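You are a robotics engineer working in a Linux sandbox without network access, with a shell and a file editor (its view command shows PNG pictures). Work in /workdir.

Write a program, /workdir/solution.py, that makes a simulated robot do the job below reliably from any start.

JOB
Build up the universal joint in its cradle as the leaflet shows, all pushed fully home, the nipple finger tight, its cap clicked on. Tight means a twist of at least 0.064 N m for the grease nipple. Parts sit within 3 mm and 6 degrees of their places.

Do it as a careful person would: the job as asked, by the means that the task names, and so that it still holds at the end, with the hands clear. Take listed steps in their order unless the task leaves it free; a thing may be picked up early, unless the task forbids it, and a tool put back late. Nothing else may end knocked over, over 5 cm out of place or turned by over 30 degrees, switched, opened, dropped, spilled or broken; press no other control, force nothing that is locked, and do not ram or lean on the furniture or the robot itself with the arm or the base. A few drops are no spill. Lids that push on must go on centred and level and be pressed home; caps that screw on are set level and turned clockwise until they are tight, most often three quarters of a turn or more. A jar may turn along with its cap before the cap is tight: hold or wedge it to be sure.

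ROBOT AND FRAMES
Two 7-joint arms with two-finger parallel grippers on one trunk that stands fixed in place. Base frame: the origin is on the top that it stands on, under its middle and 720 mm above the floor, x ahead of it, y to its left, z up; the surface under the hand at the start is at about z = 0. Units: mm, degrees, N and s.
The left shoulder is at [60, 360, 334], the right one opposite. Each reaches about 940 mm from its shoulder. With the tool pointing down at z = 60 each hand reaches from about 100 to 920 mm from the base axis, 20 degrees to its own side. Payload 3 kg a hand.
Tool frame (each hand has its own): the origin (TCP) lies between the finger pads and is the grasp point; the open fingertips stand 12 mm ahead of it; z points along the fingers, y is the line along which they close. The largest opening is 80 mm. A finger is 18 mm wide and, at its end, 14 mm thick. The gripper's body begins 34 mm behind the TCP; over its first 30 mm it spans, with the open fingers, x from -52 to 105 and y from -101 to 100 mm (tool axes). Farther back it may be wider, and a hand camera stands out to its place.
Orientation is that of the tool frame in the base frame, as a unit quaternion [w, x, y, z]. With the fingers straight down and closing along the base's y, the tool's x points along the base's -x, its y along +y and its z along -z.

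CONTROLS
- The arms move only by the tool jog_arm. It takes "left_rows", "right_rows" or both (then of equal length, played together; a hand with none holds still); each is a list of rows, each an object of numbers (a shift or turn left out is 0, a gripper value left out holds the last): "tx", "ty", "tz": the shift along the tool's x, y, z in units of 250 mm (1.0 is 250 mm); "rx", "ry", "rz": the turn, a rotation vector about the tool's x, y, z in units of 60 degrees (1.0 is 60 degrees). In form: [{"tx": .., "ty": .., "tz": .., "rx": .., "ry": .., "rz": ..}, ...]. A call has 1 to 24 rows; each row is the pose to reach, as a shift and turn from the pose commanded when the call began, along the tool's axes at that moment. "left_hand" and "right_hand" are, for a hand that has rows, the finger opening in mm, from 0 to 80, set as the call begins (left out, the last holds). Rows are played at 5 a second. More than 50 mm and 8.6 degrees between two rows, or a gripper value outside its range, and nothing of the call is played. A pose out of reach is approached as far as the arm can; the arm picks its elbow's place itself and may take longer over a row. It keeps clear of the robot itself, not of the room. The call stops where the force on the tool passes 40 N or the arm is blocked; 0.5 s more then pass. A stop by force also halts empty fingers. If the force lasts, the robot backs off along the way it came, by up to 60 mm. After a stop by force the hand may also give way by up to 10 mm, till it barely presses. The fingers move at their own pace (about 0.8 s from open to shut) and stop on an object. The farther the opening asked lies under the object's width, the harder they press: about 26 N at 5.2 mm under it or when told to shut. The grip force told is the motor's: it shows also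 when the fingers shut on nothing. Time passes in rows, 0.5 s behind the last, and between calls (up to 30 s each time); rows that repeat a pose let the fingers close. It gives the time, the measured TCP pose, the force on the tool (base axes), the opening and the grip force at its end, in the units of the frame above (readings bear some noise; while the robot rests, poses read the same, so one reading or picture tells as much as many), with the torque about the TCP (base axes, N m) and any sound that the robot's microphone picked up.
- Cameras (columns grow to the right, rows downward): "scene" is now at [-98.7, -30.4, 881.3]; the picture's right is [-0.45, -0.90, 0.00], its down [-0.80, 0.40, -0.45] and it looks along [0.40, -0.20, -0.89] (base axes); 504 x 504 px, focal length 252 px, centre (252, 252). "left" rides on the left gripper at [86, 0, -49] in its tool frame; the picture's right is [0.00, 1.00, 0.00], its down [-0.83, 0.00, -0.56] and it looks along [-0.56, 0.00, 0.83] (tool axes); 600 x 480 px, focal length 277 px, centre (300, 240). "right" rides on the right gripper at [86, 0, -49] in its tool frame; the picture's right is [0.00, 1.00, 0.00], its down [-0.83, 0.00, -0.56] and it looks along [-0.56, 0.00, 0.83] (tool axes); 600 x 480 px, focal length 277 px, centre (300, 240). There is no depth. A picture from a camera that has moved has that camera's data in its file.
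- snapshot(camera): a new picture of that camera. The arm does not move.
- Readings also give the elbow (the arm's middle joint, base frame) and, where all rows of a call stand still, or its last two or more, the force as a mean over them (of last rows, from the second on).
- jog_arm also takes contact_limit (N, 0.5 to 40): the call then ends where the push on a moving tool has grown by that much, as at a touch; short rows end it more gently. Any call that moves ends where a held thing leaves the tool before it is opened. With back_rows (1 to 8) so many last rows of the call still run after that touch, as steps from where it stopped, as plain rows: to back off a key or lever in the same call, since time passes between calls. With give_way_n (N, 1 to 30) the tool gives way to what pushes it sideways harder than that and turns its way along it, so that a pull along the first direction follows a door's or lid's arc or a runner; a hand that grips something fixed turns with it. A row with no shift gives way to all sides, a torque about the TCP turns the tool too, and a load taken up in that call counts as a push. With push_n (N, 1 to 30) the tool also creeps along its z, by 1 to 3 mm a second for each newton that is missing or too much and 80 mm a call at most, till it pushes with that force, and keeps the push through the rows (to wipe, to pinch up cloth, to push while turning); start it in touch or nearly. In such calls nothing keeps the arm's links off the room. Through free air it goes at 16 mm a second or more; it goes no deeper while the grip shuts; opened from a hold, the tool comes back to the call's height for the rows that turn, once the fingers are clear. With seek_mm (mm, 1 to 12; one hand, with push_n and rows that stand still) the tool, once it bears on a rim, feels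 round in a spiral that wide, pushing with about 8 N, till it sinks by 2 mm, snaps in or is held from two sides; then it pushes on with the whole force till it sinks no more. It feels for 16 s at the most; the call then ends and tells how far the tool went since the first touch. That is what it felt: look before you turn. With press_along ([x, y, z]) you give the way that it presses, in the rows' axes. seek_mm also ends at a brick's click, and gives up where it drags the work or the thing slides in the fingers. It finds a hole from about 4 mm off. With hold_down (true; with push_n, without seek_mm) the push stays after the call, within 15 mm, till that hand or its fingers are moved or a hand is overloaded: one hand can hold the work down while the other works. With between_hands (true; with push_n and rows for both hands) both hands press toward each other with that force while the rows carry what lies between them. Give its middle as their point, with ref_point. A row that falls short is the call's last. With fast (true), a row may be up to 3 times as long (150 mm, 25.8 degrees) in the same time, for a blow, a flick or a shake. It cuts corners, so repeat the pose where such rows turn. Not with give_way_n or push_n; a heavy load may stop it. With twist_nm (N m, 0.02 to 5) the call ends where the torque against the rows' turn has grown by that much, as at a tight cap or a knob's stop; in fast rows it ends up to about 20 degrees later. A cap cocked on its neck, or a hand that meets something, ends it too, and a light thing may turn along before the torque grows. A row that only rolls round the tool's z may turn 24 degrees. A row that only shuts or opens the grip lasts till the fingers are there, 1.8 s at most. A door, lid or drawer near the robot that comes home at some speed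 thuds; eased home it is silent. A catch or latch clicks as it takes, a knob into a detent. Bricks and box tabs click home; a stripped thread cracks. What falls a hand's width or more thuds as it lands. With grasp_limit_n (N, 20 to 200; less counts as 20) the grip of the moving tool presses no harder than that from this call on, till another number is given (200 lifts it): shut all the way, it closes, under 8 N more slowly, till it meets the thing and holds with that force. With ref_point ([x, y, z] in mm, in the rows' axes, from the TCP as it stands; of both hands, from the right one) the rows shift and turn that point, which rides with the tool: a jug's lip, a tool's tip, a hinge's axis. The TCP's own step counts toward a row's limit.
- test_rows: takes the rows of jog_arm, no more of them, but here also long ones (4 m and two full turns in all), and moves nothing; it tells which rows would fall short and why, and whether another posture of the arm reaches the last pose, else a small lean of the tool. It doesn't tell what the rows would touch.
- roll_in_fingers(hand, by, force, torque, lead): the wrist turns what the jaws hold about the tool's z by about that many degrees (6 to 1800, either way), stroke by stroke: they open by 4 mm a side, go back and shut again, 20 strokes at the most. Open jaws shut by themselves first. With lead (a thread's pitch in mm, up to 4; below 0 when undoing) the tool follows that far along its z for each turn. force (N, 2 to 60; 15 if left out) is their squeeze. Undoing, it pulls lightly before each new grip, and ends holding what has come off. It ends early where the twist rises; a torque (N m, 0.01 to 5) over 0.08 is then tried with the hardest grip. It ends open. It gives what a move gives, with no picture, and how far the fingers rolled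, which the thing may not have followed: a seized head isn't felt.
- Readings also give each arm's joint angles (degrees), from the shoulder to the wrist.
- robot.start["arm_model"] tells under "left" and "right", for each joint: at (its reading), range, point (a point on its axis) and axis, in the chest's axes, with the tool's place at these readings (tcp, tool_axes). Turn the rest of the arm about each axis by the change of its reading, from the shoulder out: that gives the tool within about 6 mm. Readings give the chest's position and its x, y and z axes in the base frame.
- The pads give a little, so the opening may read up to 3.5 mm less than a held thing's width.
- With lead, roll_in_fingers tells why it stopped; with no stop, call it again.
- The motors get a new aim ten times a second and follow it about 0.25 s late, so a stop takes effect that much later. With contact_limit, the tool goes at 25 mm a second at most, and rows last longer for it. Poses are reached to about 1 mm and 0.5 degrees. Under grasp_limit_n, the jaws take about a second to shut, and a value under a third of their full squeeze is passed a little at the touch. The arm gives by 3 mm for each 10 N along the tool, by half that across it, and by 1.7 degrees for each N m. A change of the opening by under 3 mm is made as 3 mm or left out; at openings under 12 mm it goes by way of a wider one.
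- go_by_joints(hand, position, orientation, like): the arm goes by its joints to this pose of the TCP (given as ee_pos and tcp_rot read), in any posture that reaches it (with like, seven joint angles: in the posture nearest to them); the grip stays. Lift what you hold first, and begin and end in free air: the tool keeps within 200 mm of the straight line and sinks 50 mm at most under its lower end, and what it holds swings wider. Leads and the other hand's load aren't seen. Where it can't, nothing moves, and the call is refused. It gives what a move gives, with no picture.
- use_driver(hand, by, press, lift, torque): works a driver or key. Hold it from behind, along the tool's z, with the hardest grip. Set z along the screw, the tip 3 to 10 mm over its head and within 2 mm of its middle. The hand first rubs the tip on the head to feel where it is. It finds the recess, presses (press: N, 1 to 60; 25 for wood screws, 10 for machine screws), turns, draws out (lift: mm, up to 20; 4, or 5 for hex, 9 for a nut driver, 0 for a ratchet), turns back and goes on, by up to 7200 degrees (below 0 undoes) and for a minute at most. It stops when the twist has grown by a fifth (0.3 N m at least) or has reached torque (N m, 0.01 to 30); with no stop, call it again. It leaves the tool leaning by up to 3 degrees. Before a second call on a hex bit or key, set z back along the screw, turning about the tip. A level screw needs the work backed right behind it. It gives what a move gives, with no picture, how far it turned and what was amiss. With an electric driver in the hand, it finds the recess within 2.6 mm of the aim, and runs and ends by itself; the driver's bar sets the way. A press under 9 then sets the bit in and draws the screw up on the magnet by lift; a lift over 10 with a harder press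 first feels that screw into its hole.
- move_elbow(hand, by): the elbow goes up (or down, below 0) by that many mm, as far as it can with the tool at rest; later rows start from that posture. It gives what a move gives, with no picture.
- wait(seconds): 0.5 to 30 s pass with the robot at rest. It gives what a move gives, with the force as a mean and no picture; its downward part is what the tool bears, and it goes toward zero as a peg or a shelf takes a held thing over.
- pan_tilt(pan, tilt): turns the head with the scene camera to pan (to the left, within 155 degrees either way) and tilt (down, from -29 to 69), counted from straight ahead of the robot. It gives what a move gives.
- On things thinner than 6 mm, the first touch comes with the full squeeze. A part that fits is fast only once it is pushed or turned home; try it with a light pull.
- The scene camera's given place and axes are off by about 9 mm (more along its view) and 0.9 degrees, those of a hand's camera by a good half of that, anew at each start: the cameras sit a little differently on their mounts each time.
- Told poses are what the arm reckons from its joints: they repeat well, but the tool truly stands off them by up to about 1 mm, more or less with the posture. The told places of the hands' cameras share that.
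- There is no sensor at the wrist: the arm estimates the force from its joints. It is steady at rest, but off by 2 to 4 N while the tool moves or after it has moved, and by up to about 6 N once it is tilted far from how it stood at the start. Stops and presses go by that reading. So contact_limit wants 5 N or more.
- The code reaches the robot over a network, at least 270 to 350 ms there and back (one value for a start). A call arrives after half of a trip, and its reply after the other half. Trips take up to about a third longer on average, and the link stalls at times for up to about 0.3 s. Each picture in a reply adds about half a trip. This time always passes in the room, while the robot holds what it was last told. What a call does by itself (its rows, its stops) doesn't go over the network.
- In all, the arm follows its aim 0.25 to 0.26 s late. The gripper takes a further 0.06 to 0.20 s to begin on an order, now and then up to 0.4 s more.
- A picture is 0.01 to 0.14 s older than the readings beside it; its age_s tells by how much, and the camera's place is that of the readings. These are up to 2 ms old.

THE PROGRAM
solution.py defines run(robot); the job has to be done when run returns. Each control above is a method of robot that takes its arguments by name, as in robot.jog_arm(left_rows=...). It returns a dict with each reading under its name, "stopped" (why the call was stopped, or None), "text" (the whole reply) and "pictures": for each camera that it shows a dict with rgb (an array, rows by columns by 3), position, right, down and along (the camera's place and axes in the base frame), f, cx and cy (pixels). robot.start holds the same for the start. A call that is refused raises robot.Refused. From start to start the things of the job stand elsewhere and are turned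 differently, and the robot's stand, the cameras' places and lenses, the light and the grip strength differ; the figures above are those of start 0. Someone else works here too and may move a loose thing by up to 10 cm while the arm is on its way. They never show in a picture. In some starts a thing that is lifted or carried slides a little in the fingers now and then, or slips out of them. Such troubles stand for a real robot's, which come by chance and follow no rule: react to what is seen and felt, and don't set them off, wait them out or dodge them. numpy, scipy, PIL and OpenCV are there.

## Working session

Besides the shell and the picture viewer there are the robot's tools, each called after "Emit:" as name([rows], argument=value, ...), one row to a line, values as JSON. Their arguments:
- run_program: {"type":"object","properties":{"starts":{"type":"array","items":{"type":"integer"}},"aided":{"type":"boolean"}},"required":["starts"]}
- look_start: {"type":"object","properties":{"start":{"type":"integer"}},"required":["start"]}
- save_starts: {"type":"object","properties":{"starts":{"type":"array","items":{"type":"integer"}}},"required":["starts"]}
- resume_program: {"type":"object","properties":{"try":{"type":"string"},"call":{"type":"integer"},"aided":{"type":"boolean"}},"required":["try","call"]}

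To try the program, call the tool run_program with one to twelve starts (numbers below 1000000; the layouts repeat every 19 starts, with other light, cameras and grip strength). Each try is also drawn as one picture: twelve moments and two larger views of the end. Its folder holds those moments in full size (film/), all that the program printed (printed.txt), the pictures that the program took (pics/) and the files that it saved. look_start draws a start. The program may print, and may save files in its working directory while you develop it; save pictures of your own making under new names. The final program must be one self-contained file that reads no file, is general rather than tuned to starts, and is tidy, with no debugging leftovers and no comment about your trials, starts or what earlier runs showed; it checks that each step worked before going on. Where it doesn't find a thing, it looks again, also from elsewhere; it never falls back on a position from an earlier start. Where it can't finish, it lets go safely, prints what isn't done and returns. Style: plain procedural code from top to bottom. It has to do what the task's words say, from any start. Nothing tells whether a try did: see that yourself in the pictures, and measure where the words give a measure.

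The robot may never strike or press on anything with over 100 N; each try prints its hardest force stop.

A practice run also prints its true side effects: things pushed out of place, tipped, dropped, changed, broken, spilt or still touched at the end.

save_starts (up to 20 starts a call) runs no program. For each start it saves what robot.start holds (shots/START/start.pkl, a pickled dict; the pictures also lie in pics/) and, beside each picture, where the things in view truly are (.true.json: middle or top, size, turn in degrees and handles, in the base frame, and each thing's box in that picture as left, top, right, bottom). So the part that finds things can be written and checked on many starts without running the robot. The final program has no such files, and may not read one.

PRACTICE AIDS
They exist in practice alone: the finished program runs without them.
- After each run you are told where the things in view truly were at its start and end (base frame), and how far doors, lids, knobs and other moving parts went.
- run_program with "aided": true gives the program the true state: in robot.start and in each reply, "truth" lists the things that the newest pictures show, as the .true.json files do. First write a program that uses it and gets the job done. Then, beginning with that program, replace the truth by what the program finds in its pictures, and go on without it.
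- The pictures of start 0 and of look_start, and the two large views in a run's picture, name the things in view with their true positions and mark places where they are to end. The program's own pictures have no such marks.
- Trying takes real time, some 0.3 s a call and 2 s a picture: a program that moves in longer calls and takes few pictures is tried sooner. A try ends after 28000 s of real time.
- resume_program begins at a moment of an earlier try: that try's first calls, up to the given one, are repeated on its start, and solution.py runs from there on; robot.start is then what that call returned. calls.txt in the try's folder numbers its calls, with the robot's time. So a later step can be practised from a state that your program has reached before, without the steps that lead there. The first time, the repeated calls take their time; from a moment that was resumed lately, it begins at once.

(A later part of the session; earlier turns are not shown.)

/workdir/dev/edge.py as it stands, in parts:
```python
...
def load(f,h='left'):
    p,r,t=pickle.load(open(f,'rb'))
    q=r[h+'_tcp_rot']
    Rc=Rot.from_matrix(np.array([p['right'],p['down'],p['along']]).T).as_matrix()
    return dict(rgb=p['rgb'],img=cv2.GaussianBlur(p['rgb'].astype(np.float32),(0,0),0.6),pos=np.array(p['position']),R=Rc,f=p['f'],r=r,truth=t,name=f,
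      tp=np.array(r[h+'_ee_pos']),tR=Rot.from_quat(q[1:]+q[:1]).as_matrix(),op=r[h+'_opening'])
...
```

View /workdir/m1.png

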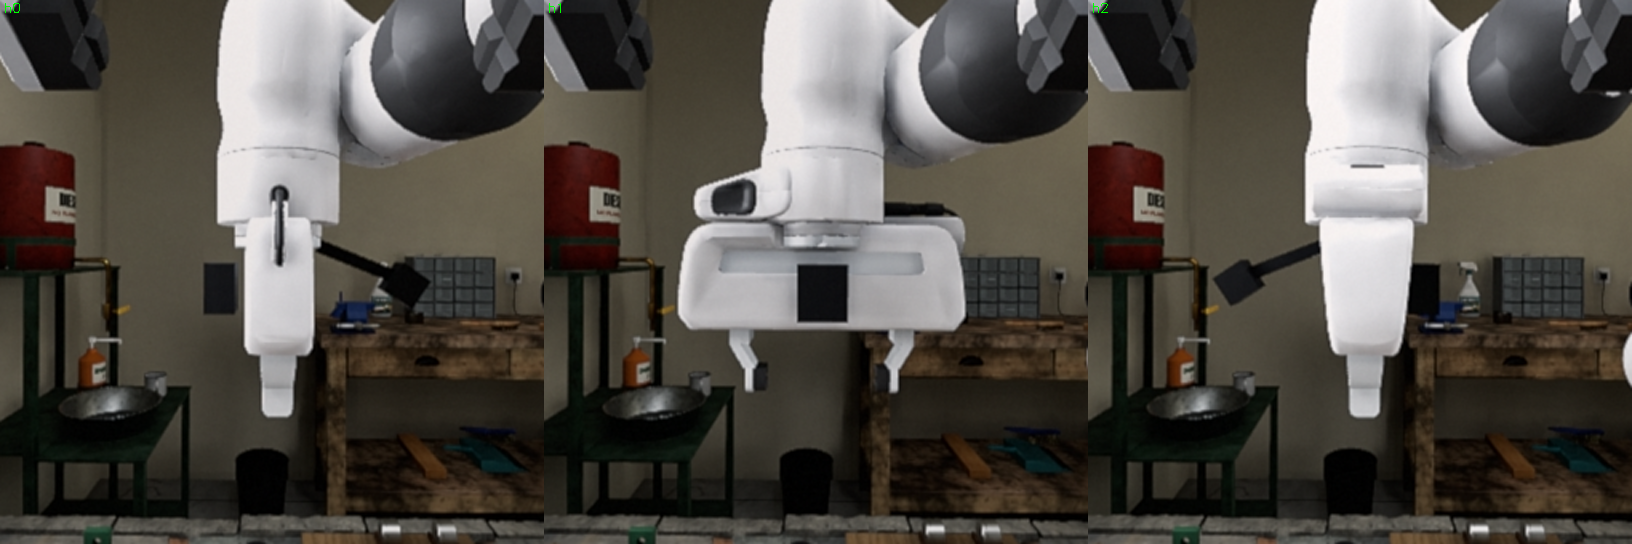

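```bash
cd /workdir; ls; ls dev; ls runs; cat dev/lib0.py; cat dev/ik.py; tail -60 dev/lib1.py
```

```text
dev
m1.png
m2.png
pics
runs
shots
solution.py
start0
ba.py
cal_left0.pkl
edge.py
geo_cross.py
geo_fing.py
ik.py
kin.py
layouts.py
lib0.py
lib1.py
mont.py
t.py
002_start0
003_start0
004_start0
005_start0
006_start0
007_start0
008_start4
009_start4
010_start0
import numpy as np, pickle, cv2
from scipy.spatial.transform import Rotation as Rot
ST={'cmd':{}}
def quatR(q): return Rot.from_quat([q[1],q[2],q[3],q[0]]).as_matrix()
def Rquat(R):
    q=Rot.from_matrix(R).as_quat(); return [float(q[3]),float(q[0]),float(q[1]),float(q[2])]
DOWN=np.diag([-1.,1,-1])
def rz(a): return Rot.from_euler('z',a,degrees=True).as_matrix()
def ry(a): return Rot.from_euler('y',a,degrees=True).as_matrix()
def rx(a): return Rot.from_euler('x',a,degrees=True).as_matrix()
def pose(h):
    r=ST['r']; return np.array(r[h+'_ee_pos'],float),quatR(r[h+'_tcp_rot'])
def cmd(h): return ST['cmd'].get(h) or pose(h)
def upd(r):
    if 'left_ee_pos' in r: ST['r']=r
    return r
def row(p0,R0,p,R):
    t=R0.T@(p-p0)/250; w=Rot.from_matrix(R0.T@R).as_rotvec(degrees=True)/60
    return dict(tx=float(t[0]),ty=float(t[1]),tz=float(t[2]),rx=float(w[0]),ry=float(w[1]),rz=float(w[2]))
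STD=('stopped','text','t','chest position','chest axes','head pan, tilt','truth','pictures','taken','stops so far')
def extra(r):
    return {k:v for k,v in r.items() if k not in STD and not k.startswith('left_') and not k.startswith('right_') and 'joints allow' not in k}
def move(robot,h,p,R,step=40,ang=8,hand=None,hold=0,**kw):
    p=np.array(p,float)
    while True:
        p0,R0=cmd(h)
        w=Rot.from_matrix(R0.T@R).as_rotvec()
        n=max(1,int(np.ceil(max(np.linalg.norm(p-p0)/step,np.degrees(np.linalg.norm(w))/ang))))
        m=min(n,24-hold)
        P=[(p0+(p-p0)*i/n,R0@Rot.from_rotvec(w*i/n).as_matrix()) for i in range(1,m+1)]
        rows=[row(p0,R0,*x) for x in P]; rows+=[rows[-1]]*hold
        a={h+'_rows':rows}
        if hand is not None: a[h+'_hand']=hand
        r=upd(robot.jog_arm(**a,**kw))
        ST['cmd'][h]=P[-1]
        if extra(r): print('   EXTRA',extra(r))
        if r['stopped'] or np.linalg.norm(pose(h)[0]-P[-1][0])>6 or 'push_n' in kw:
            ST['cmd'][h]=None
            print('   STOP',r['stopped']); return r
        if m==n: return r
def grip(robot,h,w,n=5,**kw):
    r=upd(robot.jog_arm(**{h+'_rows':[{'tx':0.}]*n,h+'_hand':w},**kw))
    if extra(r) or r['stopped']: print('   EXTRA',extra(r),r['stopped'])
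    return r
def show(h,tag='',J=False):
    r=ST['r']; R=pose(h)[1]; e=np.degrees(Rot.from_matrix(R@cmd(h)[1].T).as_rotvec()).round(1)
    print(tag,r['t'],r[h+'_ee_pos'],'e',e,'F',r[h+'_wrist_force'],'M',r[h+'_moment'],'op',r[h+'_opening'],r[h+'_grip_force'],*(['J',[round(v) for v in r[h+'_joint angles']]] if J else []))
def snap(robot,h,name):
    r=robot.snapshot(camera=h)
    pickle.dump((r['pictures'][h],{k:v for k,v in ST['r'].items() if k!='pictures'},r.get('truth')),open(name+'.pkl','wb'))
    return r
def near(r,p,d=30):
    return [(t['name'],t['centre'],t['yaw'],t['tilt']) for t in r.get('truth') or [] if np.linalg.norm(np.array(t['centre'])-p)<d]
def look_at(eye,target,up):
    """tool pose with the camera at eye looking at target; picture's up near `up`"""
    a=np.array(target,float)-eye; a/=np.linalg.norm(a); d=-(np.array(up,float)-a*(a@up)); d/=np.linalg.norm(d); r=np.cross(d,a)
    C=np.array([[0,1,0],[-.827,0,-.562],[-.562,0,.827]]).T
    R=Rot.from_matrix(np.array([r,d,a]).T@C.T).as_matrix()
    return eye-R@[86,0,-49],R
LOG=[]
def test(robot,h,*poses):
    r=robot.test_rows(**{h+'_rows':[row(*cmd(h),np.array(p,float),R) for p,R in poses]}); t=r['text']
    LOG.append((h,poses,t,ST['r']['left_joint angles'],ST['r']['right_joint angles']))
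    return t
def goq(robot,h,q):
    p,R,_,_=fk(h,np.array(q,float)); ok=True
    try: r=upd(robot.go_by_joints(hand=h,position=[float(v) for v in p],orientation=Rquat(R),like=[float(v) for v in q]))
    except robot.Refused as e: print('refused',e); ok=False
    ST['cmd'][h]=None; show(h,str(np.round(q)),1); return ok
import numpy as np
from scipy.spatial.transform import Rotation as Rot
RNG=np.array([[-164,164],[-99,99],[-164,164],[6,174],[-164,164],[-33,179],[-209,119.]])
def Rz(a): c,s=np.cos(a),np.sin(a); return np.array([[c,-s,0],[s,c,0],[0,0,1]])
def Ry(a): c,s=np.cos(a),np.sin(a); return np.array([[c,0,s],[0,1,0],[-s,0,c]])
DOWN=np.diag([-1.,1,-1]); MIR=np.diag([1.,-1,1])
SH=np.array([60,-360,334.])
def fk(h,q):
    a=np.radians(q)
    R3=Rz(a[0])@Ry(a[1])@Rz(a[2]); e=SH+R3@[82.5,0,316]
    R4=R3@Ry(a[3]); w=e+R4@[-82.5,0,384]
    R6=R4@Rz(a[4])@Ry(a[5]-np.pi); p=w+R6@[88,0,-207]
    R=R6@Rz(-a[6])@DOWN
    if h=='left': return MIR@p,MIR@R@MIR,MIR@e,MIR@w
    return p,R,e,w
def ik(h,p,R,q7s=np.arange(-208,119,2.)):
    if h=='left': p=MIR@p;R=MIR@R@MIR
    out=[]
    U,F=np.hypot(82.5,316),np.hypot(82.5,384); off=np.arctan2(82.5,316)+np.arctan2(82.5,384)
    for q7 in q7s:
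        R6=R@DOWN@Rz(np.radians(q7)); w=p-R6@[88,0,-207]-SH; d=np.linalg.norm(w)
        c=(U*U+F*F-d*d)/(2*U*F)
        if abs(c)>1: continue
        q4=np.pi-np.arccos(c)+off
        if np.degrees(q4)>174: continue
        v=Ry(-q4)@[82.5,0,316]+[-82.5,0,384]   # shoulder->wrist in frame 4
        u=R6.T@w                                # the same in frame 6
        s=u[1]/v[0]
        if abs(s)>1: continue
        for q5 in (-np.arcsin(s),np.pi+np.arcsin(s)):
            v5=Rz(-q5)@v
            t=np.arctan2(v5[0],v5[2])-np.arctan2(u[0],u[2])
            R3=R6@Ry(-t)@Rz(-q5)@Ry(-q4)
            for sg in (1,-1):
                q2=sg*np.arccos(np.clip(R3[2,2],-1,1)); q1=np.arctan2(sg*R3[1,2],sg*R3[0,2]); q3=np.arctan2(sg*R3[2,1],-sg*R3[2,0])
                q=np.degrees([q1,q2,q3,q4,q5,t+np.pi,0]); q[[4,5]]=(q[[4,5]]+180)%360-180; q[6]=q7
                if np.all(q>=RNG[:,0]) and np.all(q<=RNG[:,1]): out.append(q)
    return np.array(out).reshape(-1,7)
def margin(Q): return np.minimum(Q-RNG[:,0],RNG[:,1]-Q).min(-1)
if __name__=='__main__':
    print(fk('left',[29.7, 9.2, 4.3, 102.1, -0.7, 68.7, 34.3])[:2])
    for h,p in (('right',[215,-335,36]),('right',[215,-435,36]),('right',[215,-485,36]),('right',[215,-515,36]),('right',[300,-435,36]),('left',[300,-415,36])):
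      for yaw in (0,180):
        for pitch in (0,15,30):
            R=Ry(np.radians(pitch))@Rz(np.radians(yaw))@DOWN
            Q=ik(h,np.array(p,float),R)
            if len(Q):
                q=Q[margin(Q).argmax()]; assert np.allclose(fk(h,q)[0],p,atol=.01) and np.allclose(fk(h,q)[1],R,atol=1e-4)
                print(h,p,yaw,pitch,len(Q),q.round(),margin(q).round(),fk(h,q)[2].round())
            else: print(h,p,yaw,pitch,'none')
def near(r,p,d=30):
    return [(t['name'],t['centre'],t['yaw'],t['tilt']) for t in r.get('truth') or [] if np.linalg.norm(np.array(t['centre'])-p)<d]
def look_at(eye,target,up):
    """tool pose with the camera at eye looking at target; picture's up near `up`"""
    a=np.array(target,float)-eye; a/=np.linalg.norm(a); d=-(np.array(up,float)-a*(a@up)); d/=np.linalg.norm(d); r=np.cross(d,a)
    C=np.array([[0,1,0],[-.827,0,-.562],[-.562,0,.827]]).T
    R=Rot.from_matrix(np.array([r,d,a]).T@C.T).as_matrix()
    return eye-R@[86,0,-49],R
LOG=[]
def test(robot,h,*poses):
    r=robot.test_rows(**{h+'_rows':[row(*cmd(h),np.array(p,float),R) for p,R in poses]}); t=r['text']
    LOG.append((h,poses,t,ST['r']['left_joint angles'],ST['r']['right_joint angles']))
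    return t
def goq(robot,h,q):
    p,R,_,_=fk(h,np.array(q,float)); ok=True
    try: r=upd(robot.go_by_joints(hand=h,position=[float(v) for v in p],orientation=Rquat(R),like=[float(v) for v in q]))
    except robot.Refused as e: print('refused',e); ok=False
    ST['cmd'][h]=None; show(h,str(np.round(q)),1); return ok
import numpy as np
from scipy.spatial.transform import Rotation as Rot
RNG=np.array([[-164,164],[-99,99],[-164,164],[6,174],[-164,164],[-33,179],[-209,119.]])
def Rz(a): c,s=np.cos(a),np.sin(a); return np.array([[c,-s,0],[s,c,0],[0,0,1]])
def Ry(a): c,s=np.cos(a),np.sin(a); return np.array([[c,0,s],[0,1,0],[-s,0,c]])
DOWN=np.diag([-1.,1,-1]); MIR=np.diag([1.,-1,1])
SH=np.array([60,-360,334.])
def fk(h,q):
    a=np.radians(q)
    R3=Rz(a[0])@Ry(a[1])@Rz(a[2]); e=SH+R3@[82.5,0,316]
    R4=R3@Ry(a[3]); w=e+R4@[-82.5,0,384]
    R6=R4@Rz(a[4])@Ry(a[5]-np.pi); p=w+R6@[88,0,-207]
    R=R6@Rz(-a[6])@DOWN
    if h=='left': return MIR@p,MIR@R@MIR,MIR@e,MIR@w
    return p,R,e,w
def ik(h,p,R,q7s=np.arange(-208,119,2.)):
    if h=='left': p=MIR@p;R=MIR@R@MIR
    out=[]
    U,F=np.hypot(82.5,316),np.hypot(82.5,384); off=np.arctan2(82.5,316)+np.arctan2(82.5,384)
    for q7 in q7s:
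        R6=R@DOWN@Rz(np.radians(q7)); w=p-R6@[88,0,-207]-SH; d=np.linalg.norm(w)
        c=(U*U+F*F-d*d)/(2*U*F)
        if abs(c)>1: continue
        q4=np.pi-np.arccos(c)+off
        if np.degrees(q4)>174: continue
        v=Ry(-q4)@[82.5,0,316]+[-82.5,0,384]   # shoulder->wrist in frame 4
        u=R6.T@w                                # the same in frame 6
        s=u[1]/v[0]
        if abs(s)>1: continue
        for q5 in (-np.arcsin(s),np.pi+np.arcsin(s)):
            v5=Rz(-q5)@v
            t=np.arctan2(v5[0],v5[2])-np.arctan2(u[0],u[2])
            R3=R6@Ry(-t)@Rz(-q5)@Ry(-q4)
            for sg in (1,-1):
                q2=sg*np.arccos(np.clip(R3[2,2],-1,1)); q1=np.arctan2(sg*R3[1,2],sg*R3[0,2]); q3=np.arctan2(sg*R3[2,1],-sg*R3[2,0])
                q=np.degrees([q1,q2,q3,q4,q5,t+np.pi,0]); q[[4,5]]=(q[[4,5]]+180)%360-180; q[6]=q7
                if np.all(q>=RNG[:,0]) and np.all(q<=RNG[:,1]): out.append(q)
    return np.array(out).reshape(-1,7)
def margin(Q): return np.minimum(Q-RNG[:,0],RNG[:,1]-Q).min(-1)
def best(h,p,R,hover):
    Q=ik(h,np.array(p,float),R); Q=Q[abs(Q[:,2])<60]; q=Q[margin(Q).argmax()]
    H=ik(h,np.array(hover,float),R); return H[np.abs(H-q).sum(1).argmin()]
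```

```bash
cd /workdir; cat dev/edge.py; cat dev/geo_cross.py; cat dev/mont.py
```

```text
import pickle,glob,numpy as np,cv2
from scipy.optimize import least_squares
from scipy.ndimage import map_coordinates
from scipy.spatial.transform import Rotation as Rot
def unit(v): v=np.asarray(v,float); return v/np.linalg.norm(v,axis=-1,keepdims=True)
def rv(v): return Rot.from_rotvec(v,degrees=True).as_matrix()
MOUNT_R=Rot.from_matrix(np.array([[0,1,0],[-.8272,0,-.5619],[-.5619,0,.8272]]).T).as_matrix(); MOUNT_P=np.array([86.2,0,-49.5])
def load(f,h='left'):
    p,r,t=pickle.load(open(f,'rb'))
    q=r[h+'_tcp_rot']
    Rc=Rot.from_matrix(np.array([p['right'],p['down'],p['along']]).T).as_matrix()
    return dict(rgb=p['rgb'],img=cv2.GaussianBlur(p['rgb'].astype(np.float32),(0,0),0.6),pos=np.array(p['position']),R=Rc,f=p['f'],r=r,truth=t,name=f,
      tp=np.array(r[h+'_ee_pos']),tR=Rot.from_quat(q[1:]+q[:1]).as_matrix(),op=r[h+'_opening'])
def proj(eye,Rc,P,f=277.1,k1=0):
    Q=(P-eye)@Rc; x=Q[:,:2]/Q[:,2:]
    return x*f*(1+k1*(x**2).sum(1,keepdims=True))+[299.5,239.5]
def basis(a):
    a=unit(a); u=unit(np.cross(a,[0,0,1.] if abs(a[2])<.9 else [1.,0,0])); return a,u,np.cross(a,u)
def turned(o,a,prof,eye,rims=None,sides=None,n=48):
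    a,u,v=basis(a); P=[];T=[];L=[]; th=np.arange(n)*2*np.pi/n
    rad=np.outer(np.cos(th),u)+np.outer(np.sin(th),v)
    for i in (range(len(prof)) if rims is None else rims):
        s,r=prof[i]; P.append(o+s*a+r*rad);T.append(np.cross(a,rad));L+=[i]*n
    e=eye-o; eu,ev=e@u,e@v; d=np.hypot(eu,ev)
    for i in sides or []:
        (s0,r),(s1,_)=prof[i],prof[i+1]
        for sg in (1,-1):
            t=np.arctan2(ev,eu)+sg*np.arccos(min(r/d,1)); k=np.linspace(.08,.92,12)
            P.append(o+np.outer(s0+(s1-s0)*k,a)+r*(np.cos(t)*u+np.sin(t)*v));T.append(np.tile(a,(12,1)));L+=[100+i]*12
    return np.vstack(P),np.vstack(T),np.array(L)
def inside(X,o,a,prof,m=.15):
    a=unit(a); D=X-o; s=D@a; r=np.sqrt(np.maximum((D**2).sum(-1)-s*s,0))+m
    c=np.zeros(s.shape,bool)
    for (s0,r0),(s1,r1) in zip(prof,prof[1:]+prof[:1]):
        if s0!=s1: c^=((s0>s)!=(s1>s))&(r<r0+(r1-r0)*(s-s0)/(s1-s0))
    return c
def rays(P,eye,L=110):
    t=np.r_[0.5,1,np.arange(1.5,L,1.)]; return P[:,None]+unit(eye-P)[:,None]*t[None,:,None]
def find(img,uv,n,reach):
    t=np.arange(-reach-1,reach+1.01,.5); tg=np.c_[-n[:,1],n[:,0]]
    pr=0
    for k in (-1.5,0,1.5):
        X=(uv[:,None]+k*tg[:,None]+t[None,:,None]*n[:,None]).astype(np.float32)
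        pr=pr+cv2.remap(img,X[...,0],X[...,1],cv2.INTER_CUBIC,borderMode=cv2.BORDER_REPLICATE)/3
    g=np.linalg.norm(pr[:,2:]-pr[:,:-2],axis=2); t=t[1:-1]
    pk=(g[:,1:-1]>=g[:,2:])&(g[:,1:-1]>g[:,:-2])
    sc=np.where(pk,np.sqrt(g[:,1:-1])*np.exp(-(t[1:-1]/reach)**2),0); j=sc.argmax(1)+1; i=np.arange(len(j))
    a,b,c=g[i,j-1],g[i,j],g[i,j+1]
    return t[j]+.25*(a-c)/np.minimum(a-2*b+c,-1e-6),np.where(sc.max(1)>0,b,0)
def draw(v,uv,name=None,sc=3,crop=None,uv2=None):
    im=(255*(v['rgb'][:,:,::-1]/255.)**.7).astype(np.uint8); im=cv2.resize(im,None,fx=sc,fy=sc,interpolation=cv2.INTER_CUBIC)
    for U,c in ((uv,(0,255,0)),(uv2,(255,0,255))):
        if U is not None:
            for x,y in U: cv2.circle(im,(int((x+.5)*sc*4-2),int((y+.5)*sc*4-2)),4,c,-1,cv2.LINE_AA,2)
    if crop: im=im[crop[1]*sc:crop[3]*sc,crop[0]*sc:crop[2]*sc]
    if name: cv2.imwrite(name,im)
    return im
import sys; sys.path.insert(0,'dev')
from edge import *
V=[load(f) for f in sorted(glob.glob('runs/003_start0/c[0-9]*.pkl')+['runs/003_start0/s0.pkl'])]
USE=sys.argv[1]
G=dict(rj=11.,L=64.,ch=1.8,chl=2.5,rs=15.,ls=32.,cs=1.,rt=17.,ht=17.,rh=6.5,rb=35.,hb=-73.,f=277.1,k1=0.)
def parts(g):
    arm=[(20,0),(20,g['rs']),(g['ls']-g['cs'],g['rs']),(g['ls'],g['rs']-g['cs']),(g['ls'],g['rj']),(g['L']-g['chl'],g['rj']),(g['L'],g['rj']-g['ch']),(g['L'],0)]
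    out=[(np.zeros(3),np.array(a,float),arm,[2,3,4,5,6],[1,4]) for a in ([1,0,0],[0,1,0],[-1,0,0],[0,-1,0])]
    out.append((np.zeros(3),np.array([0,0,1.]),[(-17,0),(-17,17),(-10,22),(10,22),(g['ht'],g['rt']),(g['ht'],g['rh']),(5,g['rh']),(5,0)],[4,5],[]))
    out.append((np.zeros(3),np.array([0,0,1.]),[(-79,0),(-79,g['rb']),(g['hb'],g['rb']),(g['hb'],12),(-22,12),(-22,28),(-17,28),(-17,0)],[2],[]))
    return out
keys=list(G); nv=len(V)
x=np.r_[np.zeros(6),[280,-186,94,0],[G[k] for k in keys],np.zeros(3*nv)]
x0=x.copy()
def cam(x,i):
    v=V[i]
    if USE=='cam': eye=v['pos']+v['R']@x[:3]
    else: eye=v['tp']+v['R']@MOUNT_R.T@MOUNT_P+v['R']@x[:3]
    eye=eye+x[10+len(keys)+3*i:][:3]; R=v['R']@rv(x[3:6]); Ro=rv([0,0,x[9]])
    return Ro.T@(eye-x[6:9]),Ro.T@R
def model(x,i):
    g=dict(zip(keys,x[10:])); eye,R=cam(x,i); ps=parts(g)
    o=[turned(o,a,p,eye,r,s) for o,a,p,r,s in ps]
    return np.vstack([a[0] for a in o]),np.vstack([a[1] for a in o]),eye,R,g,ps,np.concatenate([a[2]+1000*max(k-3,0) for k,a in enumerate(o)])
for it,(reach,free) in enumerate([(14,10),(10,10),(6,10),(4,10),(4,99),(3,99),(2,99),(1.5,99),(1.5,99)]):
    obs=[]
    for i,v in enumerate(V):
        P,T,eye,R,g,ps,L=model(x,i); X=rays(P,eye); hid=np.zeros(len(P),bool)
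        for o,a,p,_,_ in ps: hid|=inside(X,o,a,p).any(1)
        uv=proj(eye,R,P,g['f'],g['k1']); t=unit(proj(eye,R,P+.1*T,g['f'],g['k1'])-uv); n=np.c_[t[:,1],-t[:,0]]
        ok=~hid&(uv[:,0]>5)&(uv[:,0]<595)&(uv[:,1]>5)&(uv[:,1]<475)&((uv[:,1]<320)|(abs(uv[:,0]-305)<110))
        d,s=find(v['img'],uv[ok],n[ok],reach)
        obs.append((ok,uv[ok]+d[:,None]*n[ok],n[ok],np.clip(s/20,0,1),L[ok]))
    idx=np.arange(10 if free==10 else len(x))
    sig=np.r_[[5]*3,[.5]*3,[3,3,1,3],[2]*(len(keys)-2),[3,.02],[.5]*3*nv]
    def res(z):
        y=x.copy();y[idx]=z; out=[]
        for i,(ok,m,n,w,_) in enumerate(obs):
            P,T,eye,R,g,ps,L=model(y,i); out.append(((proj(eye,R,P[ok],g['f'],g['k1'])-m)*n).sum(1)*w)
        return np.concatenate(out+[.5*(y-x0)/sig])
    s=least_squares(res,x[idx],loss='cauchy',f_scale=reach/4,max_nfev=4); x[idx]=s.x
    print(it,np.median(abs(s.fun)).round(3),x[:10].round(2))
print({k:round(float(a),3) for k,a in zip(keys,x[10:])}); print(x[10+len(keys):].reshape(-1,3).round(2))
pickle.dump((x[:6],x[6:10]),open('dev/cal_left0.pkl','wb'))
ims=[]
for i in (1,12):
    P,T,eye,R,g,ps,L=model(x,i); ims.append(draw(V[i],proj(eye,R,P[obs[i][0]],g['f'],g['k1']),sc=3,crop=(120,20,490,370) if i==1 else (190,90,420,440)))
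cv2.imwrite('m1.png',np.hstack(ims))
import sys,pickle,numpy as np,cv2
# usage: mont.py out cols scale [crop=x0,y0,x1,y1] [rot] files...
out,cols,sc=sys.argv[1],int(sys.argv[2]),float(sys.argv[3])
crop=None;rot=False;ims=[];gam=1
for f in sys.argv[4:]:
    if f.startswith('crop='): crop=[int(v) for v in f[5:].split(',')] if f[5:] else None; continue
    if f.startswith('gam='): gam=float(f[4:]); continue
    if f=='rot': rot=True; continue
    if f.endswith('.pkl'): im=pickle.load(open(f,'rb'))[0]['rgb'][:,:,::-1].copy()
    else: im=cv2.imread(f)
    if crop: im=im[crop[1]:crop[3],crop[0]:crop[2]]
    if rot: im=im[::-1,::-1]
    if gam!=1: im=(255*(im/255.)**gam).astype(np.uint8)
    im=cv2.resize(im,None,fx=sc,fy=sc,interpolation=cv2.INTER_CUBIC if sc>1 else cv2.INTER_AREA)
    cv2.putText(im,f.split('/')[-1][:-4],(3,12),0,0.45,(0,255,0),1)
    ims.append(im)
H=max(i.shape[0] for i in ims);W=max(i.shape[1] for i in ims)
rows=(len(ims)+cols-1)//cols
M=np.zeros((rows*H,cols*W,3),np.uint8)
for k,i in enumerate(ims): M[k//cols*H:k//cols*H+i.shape[0],k%cols*W:k%cols*W+i.shape[1]]=i
cv2.imwrite(out,M)
```

View /workdir/start0/pics/000_scene.png

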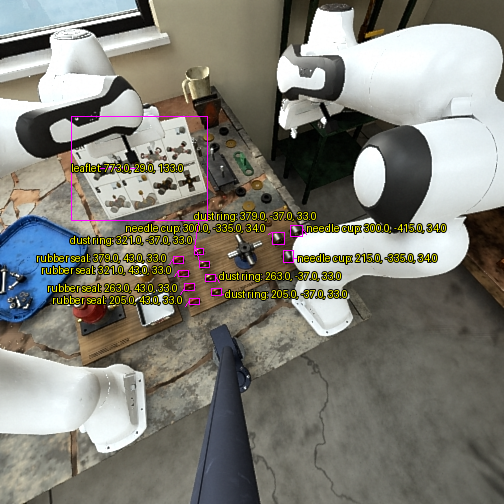

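```bash
cd /workdir; n=$(wc -l < dev/lib1.py); tail -n +$((n+1)) solution.py; echo ------; cat runs/010_start0/printed.txt; tail -20 runs/006_start0/calls.txt; cat dev/layouts.py; cat dev/kin.py
```

```text
def run(robot):
    upd(robot.start)
    C=np.array([280.,-186.2,94.3]); d=np.array([-1.,0,0])
    move(robot,'left',[300,-100,300],DOWN); move(robot,'left',[450,400,380],DOWN)
    h='right'
    goq(robot,h,[0,-10,0,135,0,55,0])
    R=rz(180)@DOWN
    src=np.array([300,-415.2,34.3]); up=np.array([0,0,6.])
    assert goq(robot,h,best(h,src+up,R,src+[0,0,160]))
    move(robot,h,src+[0,0,45],R,hand=56); snap(robot,h,'cup_above')
    move(robot,h,src+up,R,step=15,contact_limit=8); show(h,'down',1); r=snap(robot,h,'cup_at')
    r=grip(robot,h,0,6); show(h,'grip'); r=snap(robot,h,'cup_grip'); print(near(r,src,8))
    move(robot,h,src+[0,0,160],R,step=25); show(h,'lift',1)
    R=DOWN
    assert goq(robot,h,best(h,C+d*84+up,R,C+d*84+[0,0,100]))
    move(robot,h,C+d*84+[0,0,45],R); r=snap(robot,h,'cup_high'); print(near(r,pose(h)[0]))
    move(robot,h,C+d*84+up,R,hold=2); show(h,'pre',1); r=snap(robot,h,'cup_pre'); print(near(r,pose(h)[0]))
    assert np.linalg.norm(pose(h)[0]-(C+d*84+up))<2
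    for s in (78,75,72,68,64,60,58,56,55,54,53,52,51,50):
        r=move(robot,h,C+d*s+up,R,step=2,hold=2); show(h,f's={s}'); print('      ',near(r,pose(h)[0],9))
        if r['stopped'] or abs(np.dot(r[h+'_wrist_force'],d))>12: break
    snap(robot,h,'cup_home')
    grip(robot,h,50); show(h,'open')
    move(robot,h,pose(h)[0]+d*5+[0,0,45],R); r=snap(robot,h,'cup_after'); print(near(r,C,70))
    move(robot,h,pose(h)[0]+[0,0,60],R)
    src=np.array([385.,-336.2,33.3])
    assert goq(robot,h,best(h,src+up,R,src+[0,0,160]))
    move(robot,h,src+[0,0,35],R,hand=34); snap(robot,h,'nip_above')
------
[  0 -10   0 135   0  55   0] 124.2 [536.1, -361.2, 300.0] e [0. 0. 0.] F [1.4, 1.2, 0.0] M [-0.27, 0.14, -0.07] op 80.1 0.1 J [-2, -10, 2, 135, 1, 55, -1]
Traceback (most recent call last):
  File "solution.py", line 120, in run
    assert goq(robot,h,best(h,src+up,R,src+[0,0,160]))
                       ~~~~^^^^^^^^^^^^^^^^^^^^^^^^^^
  File "solution.py", line 111, in best
    H=ik(h,np.array(hover,float),R); return H[np.abs(H-q).sum(1).argmin()]
                                              ~~~~~~~~~~~~~~~~~~~~~~~~~^^
ValueError: attempt to get argmin of an empty sequence
58 90.7 s jog_arm
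59 91.1 s snapshot
60 93.3 s jog_arm
61 94.5 s jog_arm
62 94.8 s snapshot
63 98.2 s jog_arm
64 99.9 s jog_arm
65 100.2 s snapshot
66 102.8 s jog_arm
67 104.5 s jog_arm
68 106.1 s jog_arm
69 107.8 s jog_arm
70 109.4 s jog_arm
71 110.8 s jog_arm
72 112.3 s jog_arm
73 113.7 s jog_arm
74 114.0 s snapshot
75 115.2 s jog_arm
76 116.5 s jog_arm
77 116.8 s snapshot
import pickle,numpy as np,cv2
for s in range(19):
    p=pickle.load(open(f'shots/{s}/start.pkl','rb'))['pictures']['scene']
    im=p['rgb'].astype(float); red=(im[...,0]-1.5*im[...,1])/(im.sum(2)+30); red=cv2.GaussianBlur(red,(0,0),1)
    best=[]
    for dx in range(-100,200,4):
        for dy in range(-250,150,4):
            P=np.array([[x+dx,43+dy,40] for x in (205,263,321,379)]+[[x+dx,43+dy,40] for x in (234,292,350)])-p['position']
            u=p['cx']+p['f']*(P@p['right'])/(P@p['along']);v=p['cy']+p['f']*(P@p['down'])/(P@p['along'])
            r=red[v.round().astype(int),u.round().astype(int)]
            best.append((r[:4].min()-r[4:].max(),dx,dy))
    print(s,np.round(max(best),2))
import numpy as np,pickle
from scipy.spatial.transform import Rotation as Rot
def rod(a,t):
    K=np.array([[0,-a[2],a[1]],[a[2],0,-a[0]],[-a[1],a[0],0]])
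    return np.eye(3)+np.sin(t)*K+(1-np.cos(t))*K@K
class Arm:
    def __init__(s,start,h):
        m=start['arm_model'][h]; s.at=np.array(m['at']); s.rng=np.array(m['range'])
        c=np.array(start['chest position'])
        s.pt=np.array(m['point'])+c; s.ax=np.array(m['axis']); s.ax/=np.linalg.norm(s.ax,axis=1)[:,None]
        s.tcp=np.array(m['tcp'])+c; s.R=Rot.from_matrix(np.array(m['tool_axes']).T).as_matrix()
    def fk(s,q):
        R=np.eye(3);t=np.zeros(3);P=[];A=[]
        for i in range(7):
            P.append(R@s.pt[i]+t);A.append(R@s.ax[i])
            Ri=rod(s.ax[i],np.radians(q[i]-s.at[i]))
            t=t+R@(s.pt[i]-Ri@s.pt[i]); R=R@Ri
        return R@s.tcp+t,R@s.R,np.array(P),np.array(A)
if __name__=='__main__':
    st=pickle.load(open('shots/0/start.pkl','rb'))
    for h in ('right','left'):
        a=Arm(st,h)
        p,R,P,A=a.fk([0,0,0,0,0,180,0]); print(p.round(1),R.round(2),P.round(1),A.round(3),sep='\n')
    a=Arm(st,'right')
    for n in ['leaf0','top','cups','rings']:
        _,r,_=pickle.load(open(f'runs/002_start0/{n}.pkl','rb'))
        p,R,P,A=a.fk(r['right_joint angles']); print(p.round(1),r['right_ee_pos'],P[3].round(1),r['right_elbow'])
```

```bash
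cd /workdir; python3 -c "
import json
t=json.load(open('shots/0/pics/000_scene.true.json'))
print(type(t))
for x in (t if isinstance(t,list) else t.get('things',t)): print(x)
"; ls shots/0 shots/0/pics; ls runs/003_start0 runs/002_start0
```

```text
<class 'dict'>
{'name': 'dust ring', 'centre': [205.0, -37.0, 33.0], 'size': [36.0, 36.0, 5.0], 'yaw': -90.0, 'tilt': 90, 'foot_top_z': [14.0, 52.0], 'box': [211, 288, 221, 295]}
{'name': 'rubber seal', 'centre': [205.0, 43.0, 33.0], 'size': [35.0, 35.0, 6.0], 'yaw': -90.0, 'tilt': 90, 'foot_top_z': [14.0, 51.0], 'box': [189, 298, 199, 304]}
{'name': 'needle cup', 'centre': [215.0, -335.0, 34.0], 'size': [38.0, 38.0, 27.0], 'yaw': -90.0, 'tilt': 90, 'foot_top_z': [14.0, 54.0], 'box': [283, 250, 293, 262]}
{'name': 'dust ring', 'centre': [263.0, -37.0, 33.0], 'size': [36.0, 36.0, 5.0], 'yaw': -90.0, 'tilt': 90, 'foot_top_z': [14.0, 52.0], 'box': [205, 274, 215, 281]}
{'name': 'rubber seal', 'centre': [263.0, 43.0, 33.0], 'size': [35.0, 35.0, 6.0], 'yaw': -90.0, 'tilt': 90, 'foot_top_z': [14.0, 51.0], 'box': [184, 283, 194, 290]}
{'name': 'dust ring', 'centre': [321.0, -37.0, 33.0], 'size': [36.0, 36.0, 5.0], 'yaw': -90.0, 'tilt': 90, 'foot_top_z': [14.0, 52.0], 'box': [199, 261, 209, 267]}
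{'name': 'rubber seal', 'centre': [321.0, 43.0, 33.0], 'size': [35.0, 35.0, 6.0], 'yaw': -90.0, 'tilt': 90, 'foot_top_z': [14.0, 51.0], 'box': [178, 270, 188, 276]}
{'name': 'needle cup', 'centre': [300.0, -335.0, 34.0], 'size': [38.0, 38.0, 27.0], 'yaw': -90.0, 'tilt': 90, 'foot_top_z': [14.0, 54.0], 'box': [272, 232, 284, 244]}
{'name': 'dust ring', 'centre': [379.0, -37.0, 33.0], 'size': [36.0, 36.0, 5.0], 'yaw': -90.0, 'tilt': 90, 'foot_top_z': [14.0, 52.0], 'box': [194, 248, 203, 254]}
{'name': 'rubber seal', 'centre': [379.0, 43.0, 33.0], 'size': [35.0, 35.0, 6.0], 'yaw': -90.0, 'tilt': 90, 'foot_top_z': [14.0, 51.0], 'box': [173, 256, 183, 263]}
{'name': 'needle cup', 'centre': [300.0, -415.0, 34.0], 'size': [38.0, 38.0, 27.0], 'yaw': -90.0, 'tilt': 90, 'foot_top_z': [14.0, 54.0], 'box': [290, 225, 302, 236]}
{'name': 'grease nipple', 'centre': [385.0, -336.0, 33.0], 'size': [17.0, 15.0, 26.0], 'yaw': -90.0, 'tilt': 0, 'foot_top_z': [20.0, 46.0]}
{'name': 'dust cap', 'centre': [422.0, -434.0, 22.0], 'size': [14.0, 14.0, 14.0], 'yaw': 57.0, 'tilt': 0, 'foot_top_z': [15.0, 29.0]}
{'name': 'leaflet', 'centre': [773.0, 29.0, 133.0], 'size': [420.0, 193.0, 265.0], 'yaw': -94.0, 'tilt': 0, 'foot_top_z': [0.0, 265.0], 'box': [71, 116, 207, 220]}
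{'name': 'pebble', 'centre': [605.0, 34.0, 4.0], 'size': [16.0, 14.0, 9.0], 'yaw': -71.0, 'tilt': 0, 'foot_top_z': [0.0, 9.0]}
{'name': 'pebble', 'centre': [600.0, -27.0, 5.0], 'size': [20.0, 16.0, 10.0], 'yaw': 53.0, 'tilt': 0, 'foot_top_z': [0.0, 10.0]}
shots/0:
pics
start.pkl

shots/0/pics:
000_left.json
000_left.png
000_left.true.json
000_right.json
000_right.png
000_right.true.json
000_scene.json
000_scene.png
000_scene.true.json
runs/002_start0:
calls.txt
cross.pkl
cups.pkl
film
film.png
leaf0.pkl
leaf1.pkl
leaf2.pkl
leaf3.pkl
leaf4.pkl
nip.pkl
pics
printed.txt
rings.pkl
solution.py
top.pkl

runs/003_start0:
c00.pkl
c01.pkl
c02.pkl
c03.pkl
c04.pkl
c05.pkl
c06.pkl
c07.pkl
c08.pkl
c09.pkl
c10.pkl
c11.pkl
calls.txt
film
film.png
pics
printed.txt
s0.pkl
s1.pkl
s2.pkl
s3.pkl
s4.pkl
s5.pkl
s6.pkl
solution.py
```

```bash
cd /workdir; python3 dev/mont.py m1.png 2 1.5 gam=0.8 rot runs/002_start0/top.pkl runs/002_start0/cups.pkl runs/002_start0/rings.pkl runs/002_start0/nip.pkl
```

```text
(no output)
```

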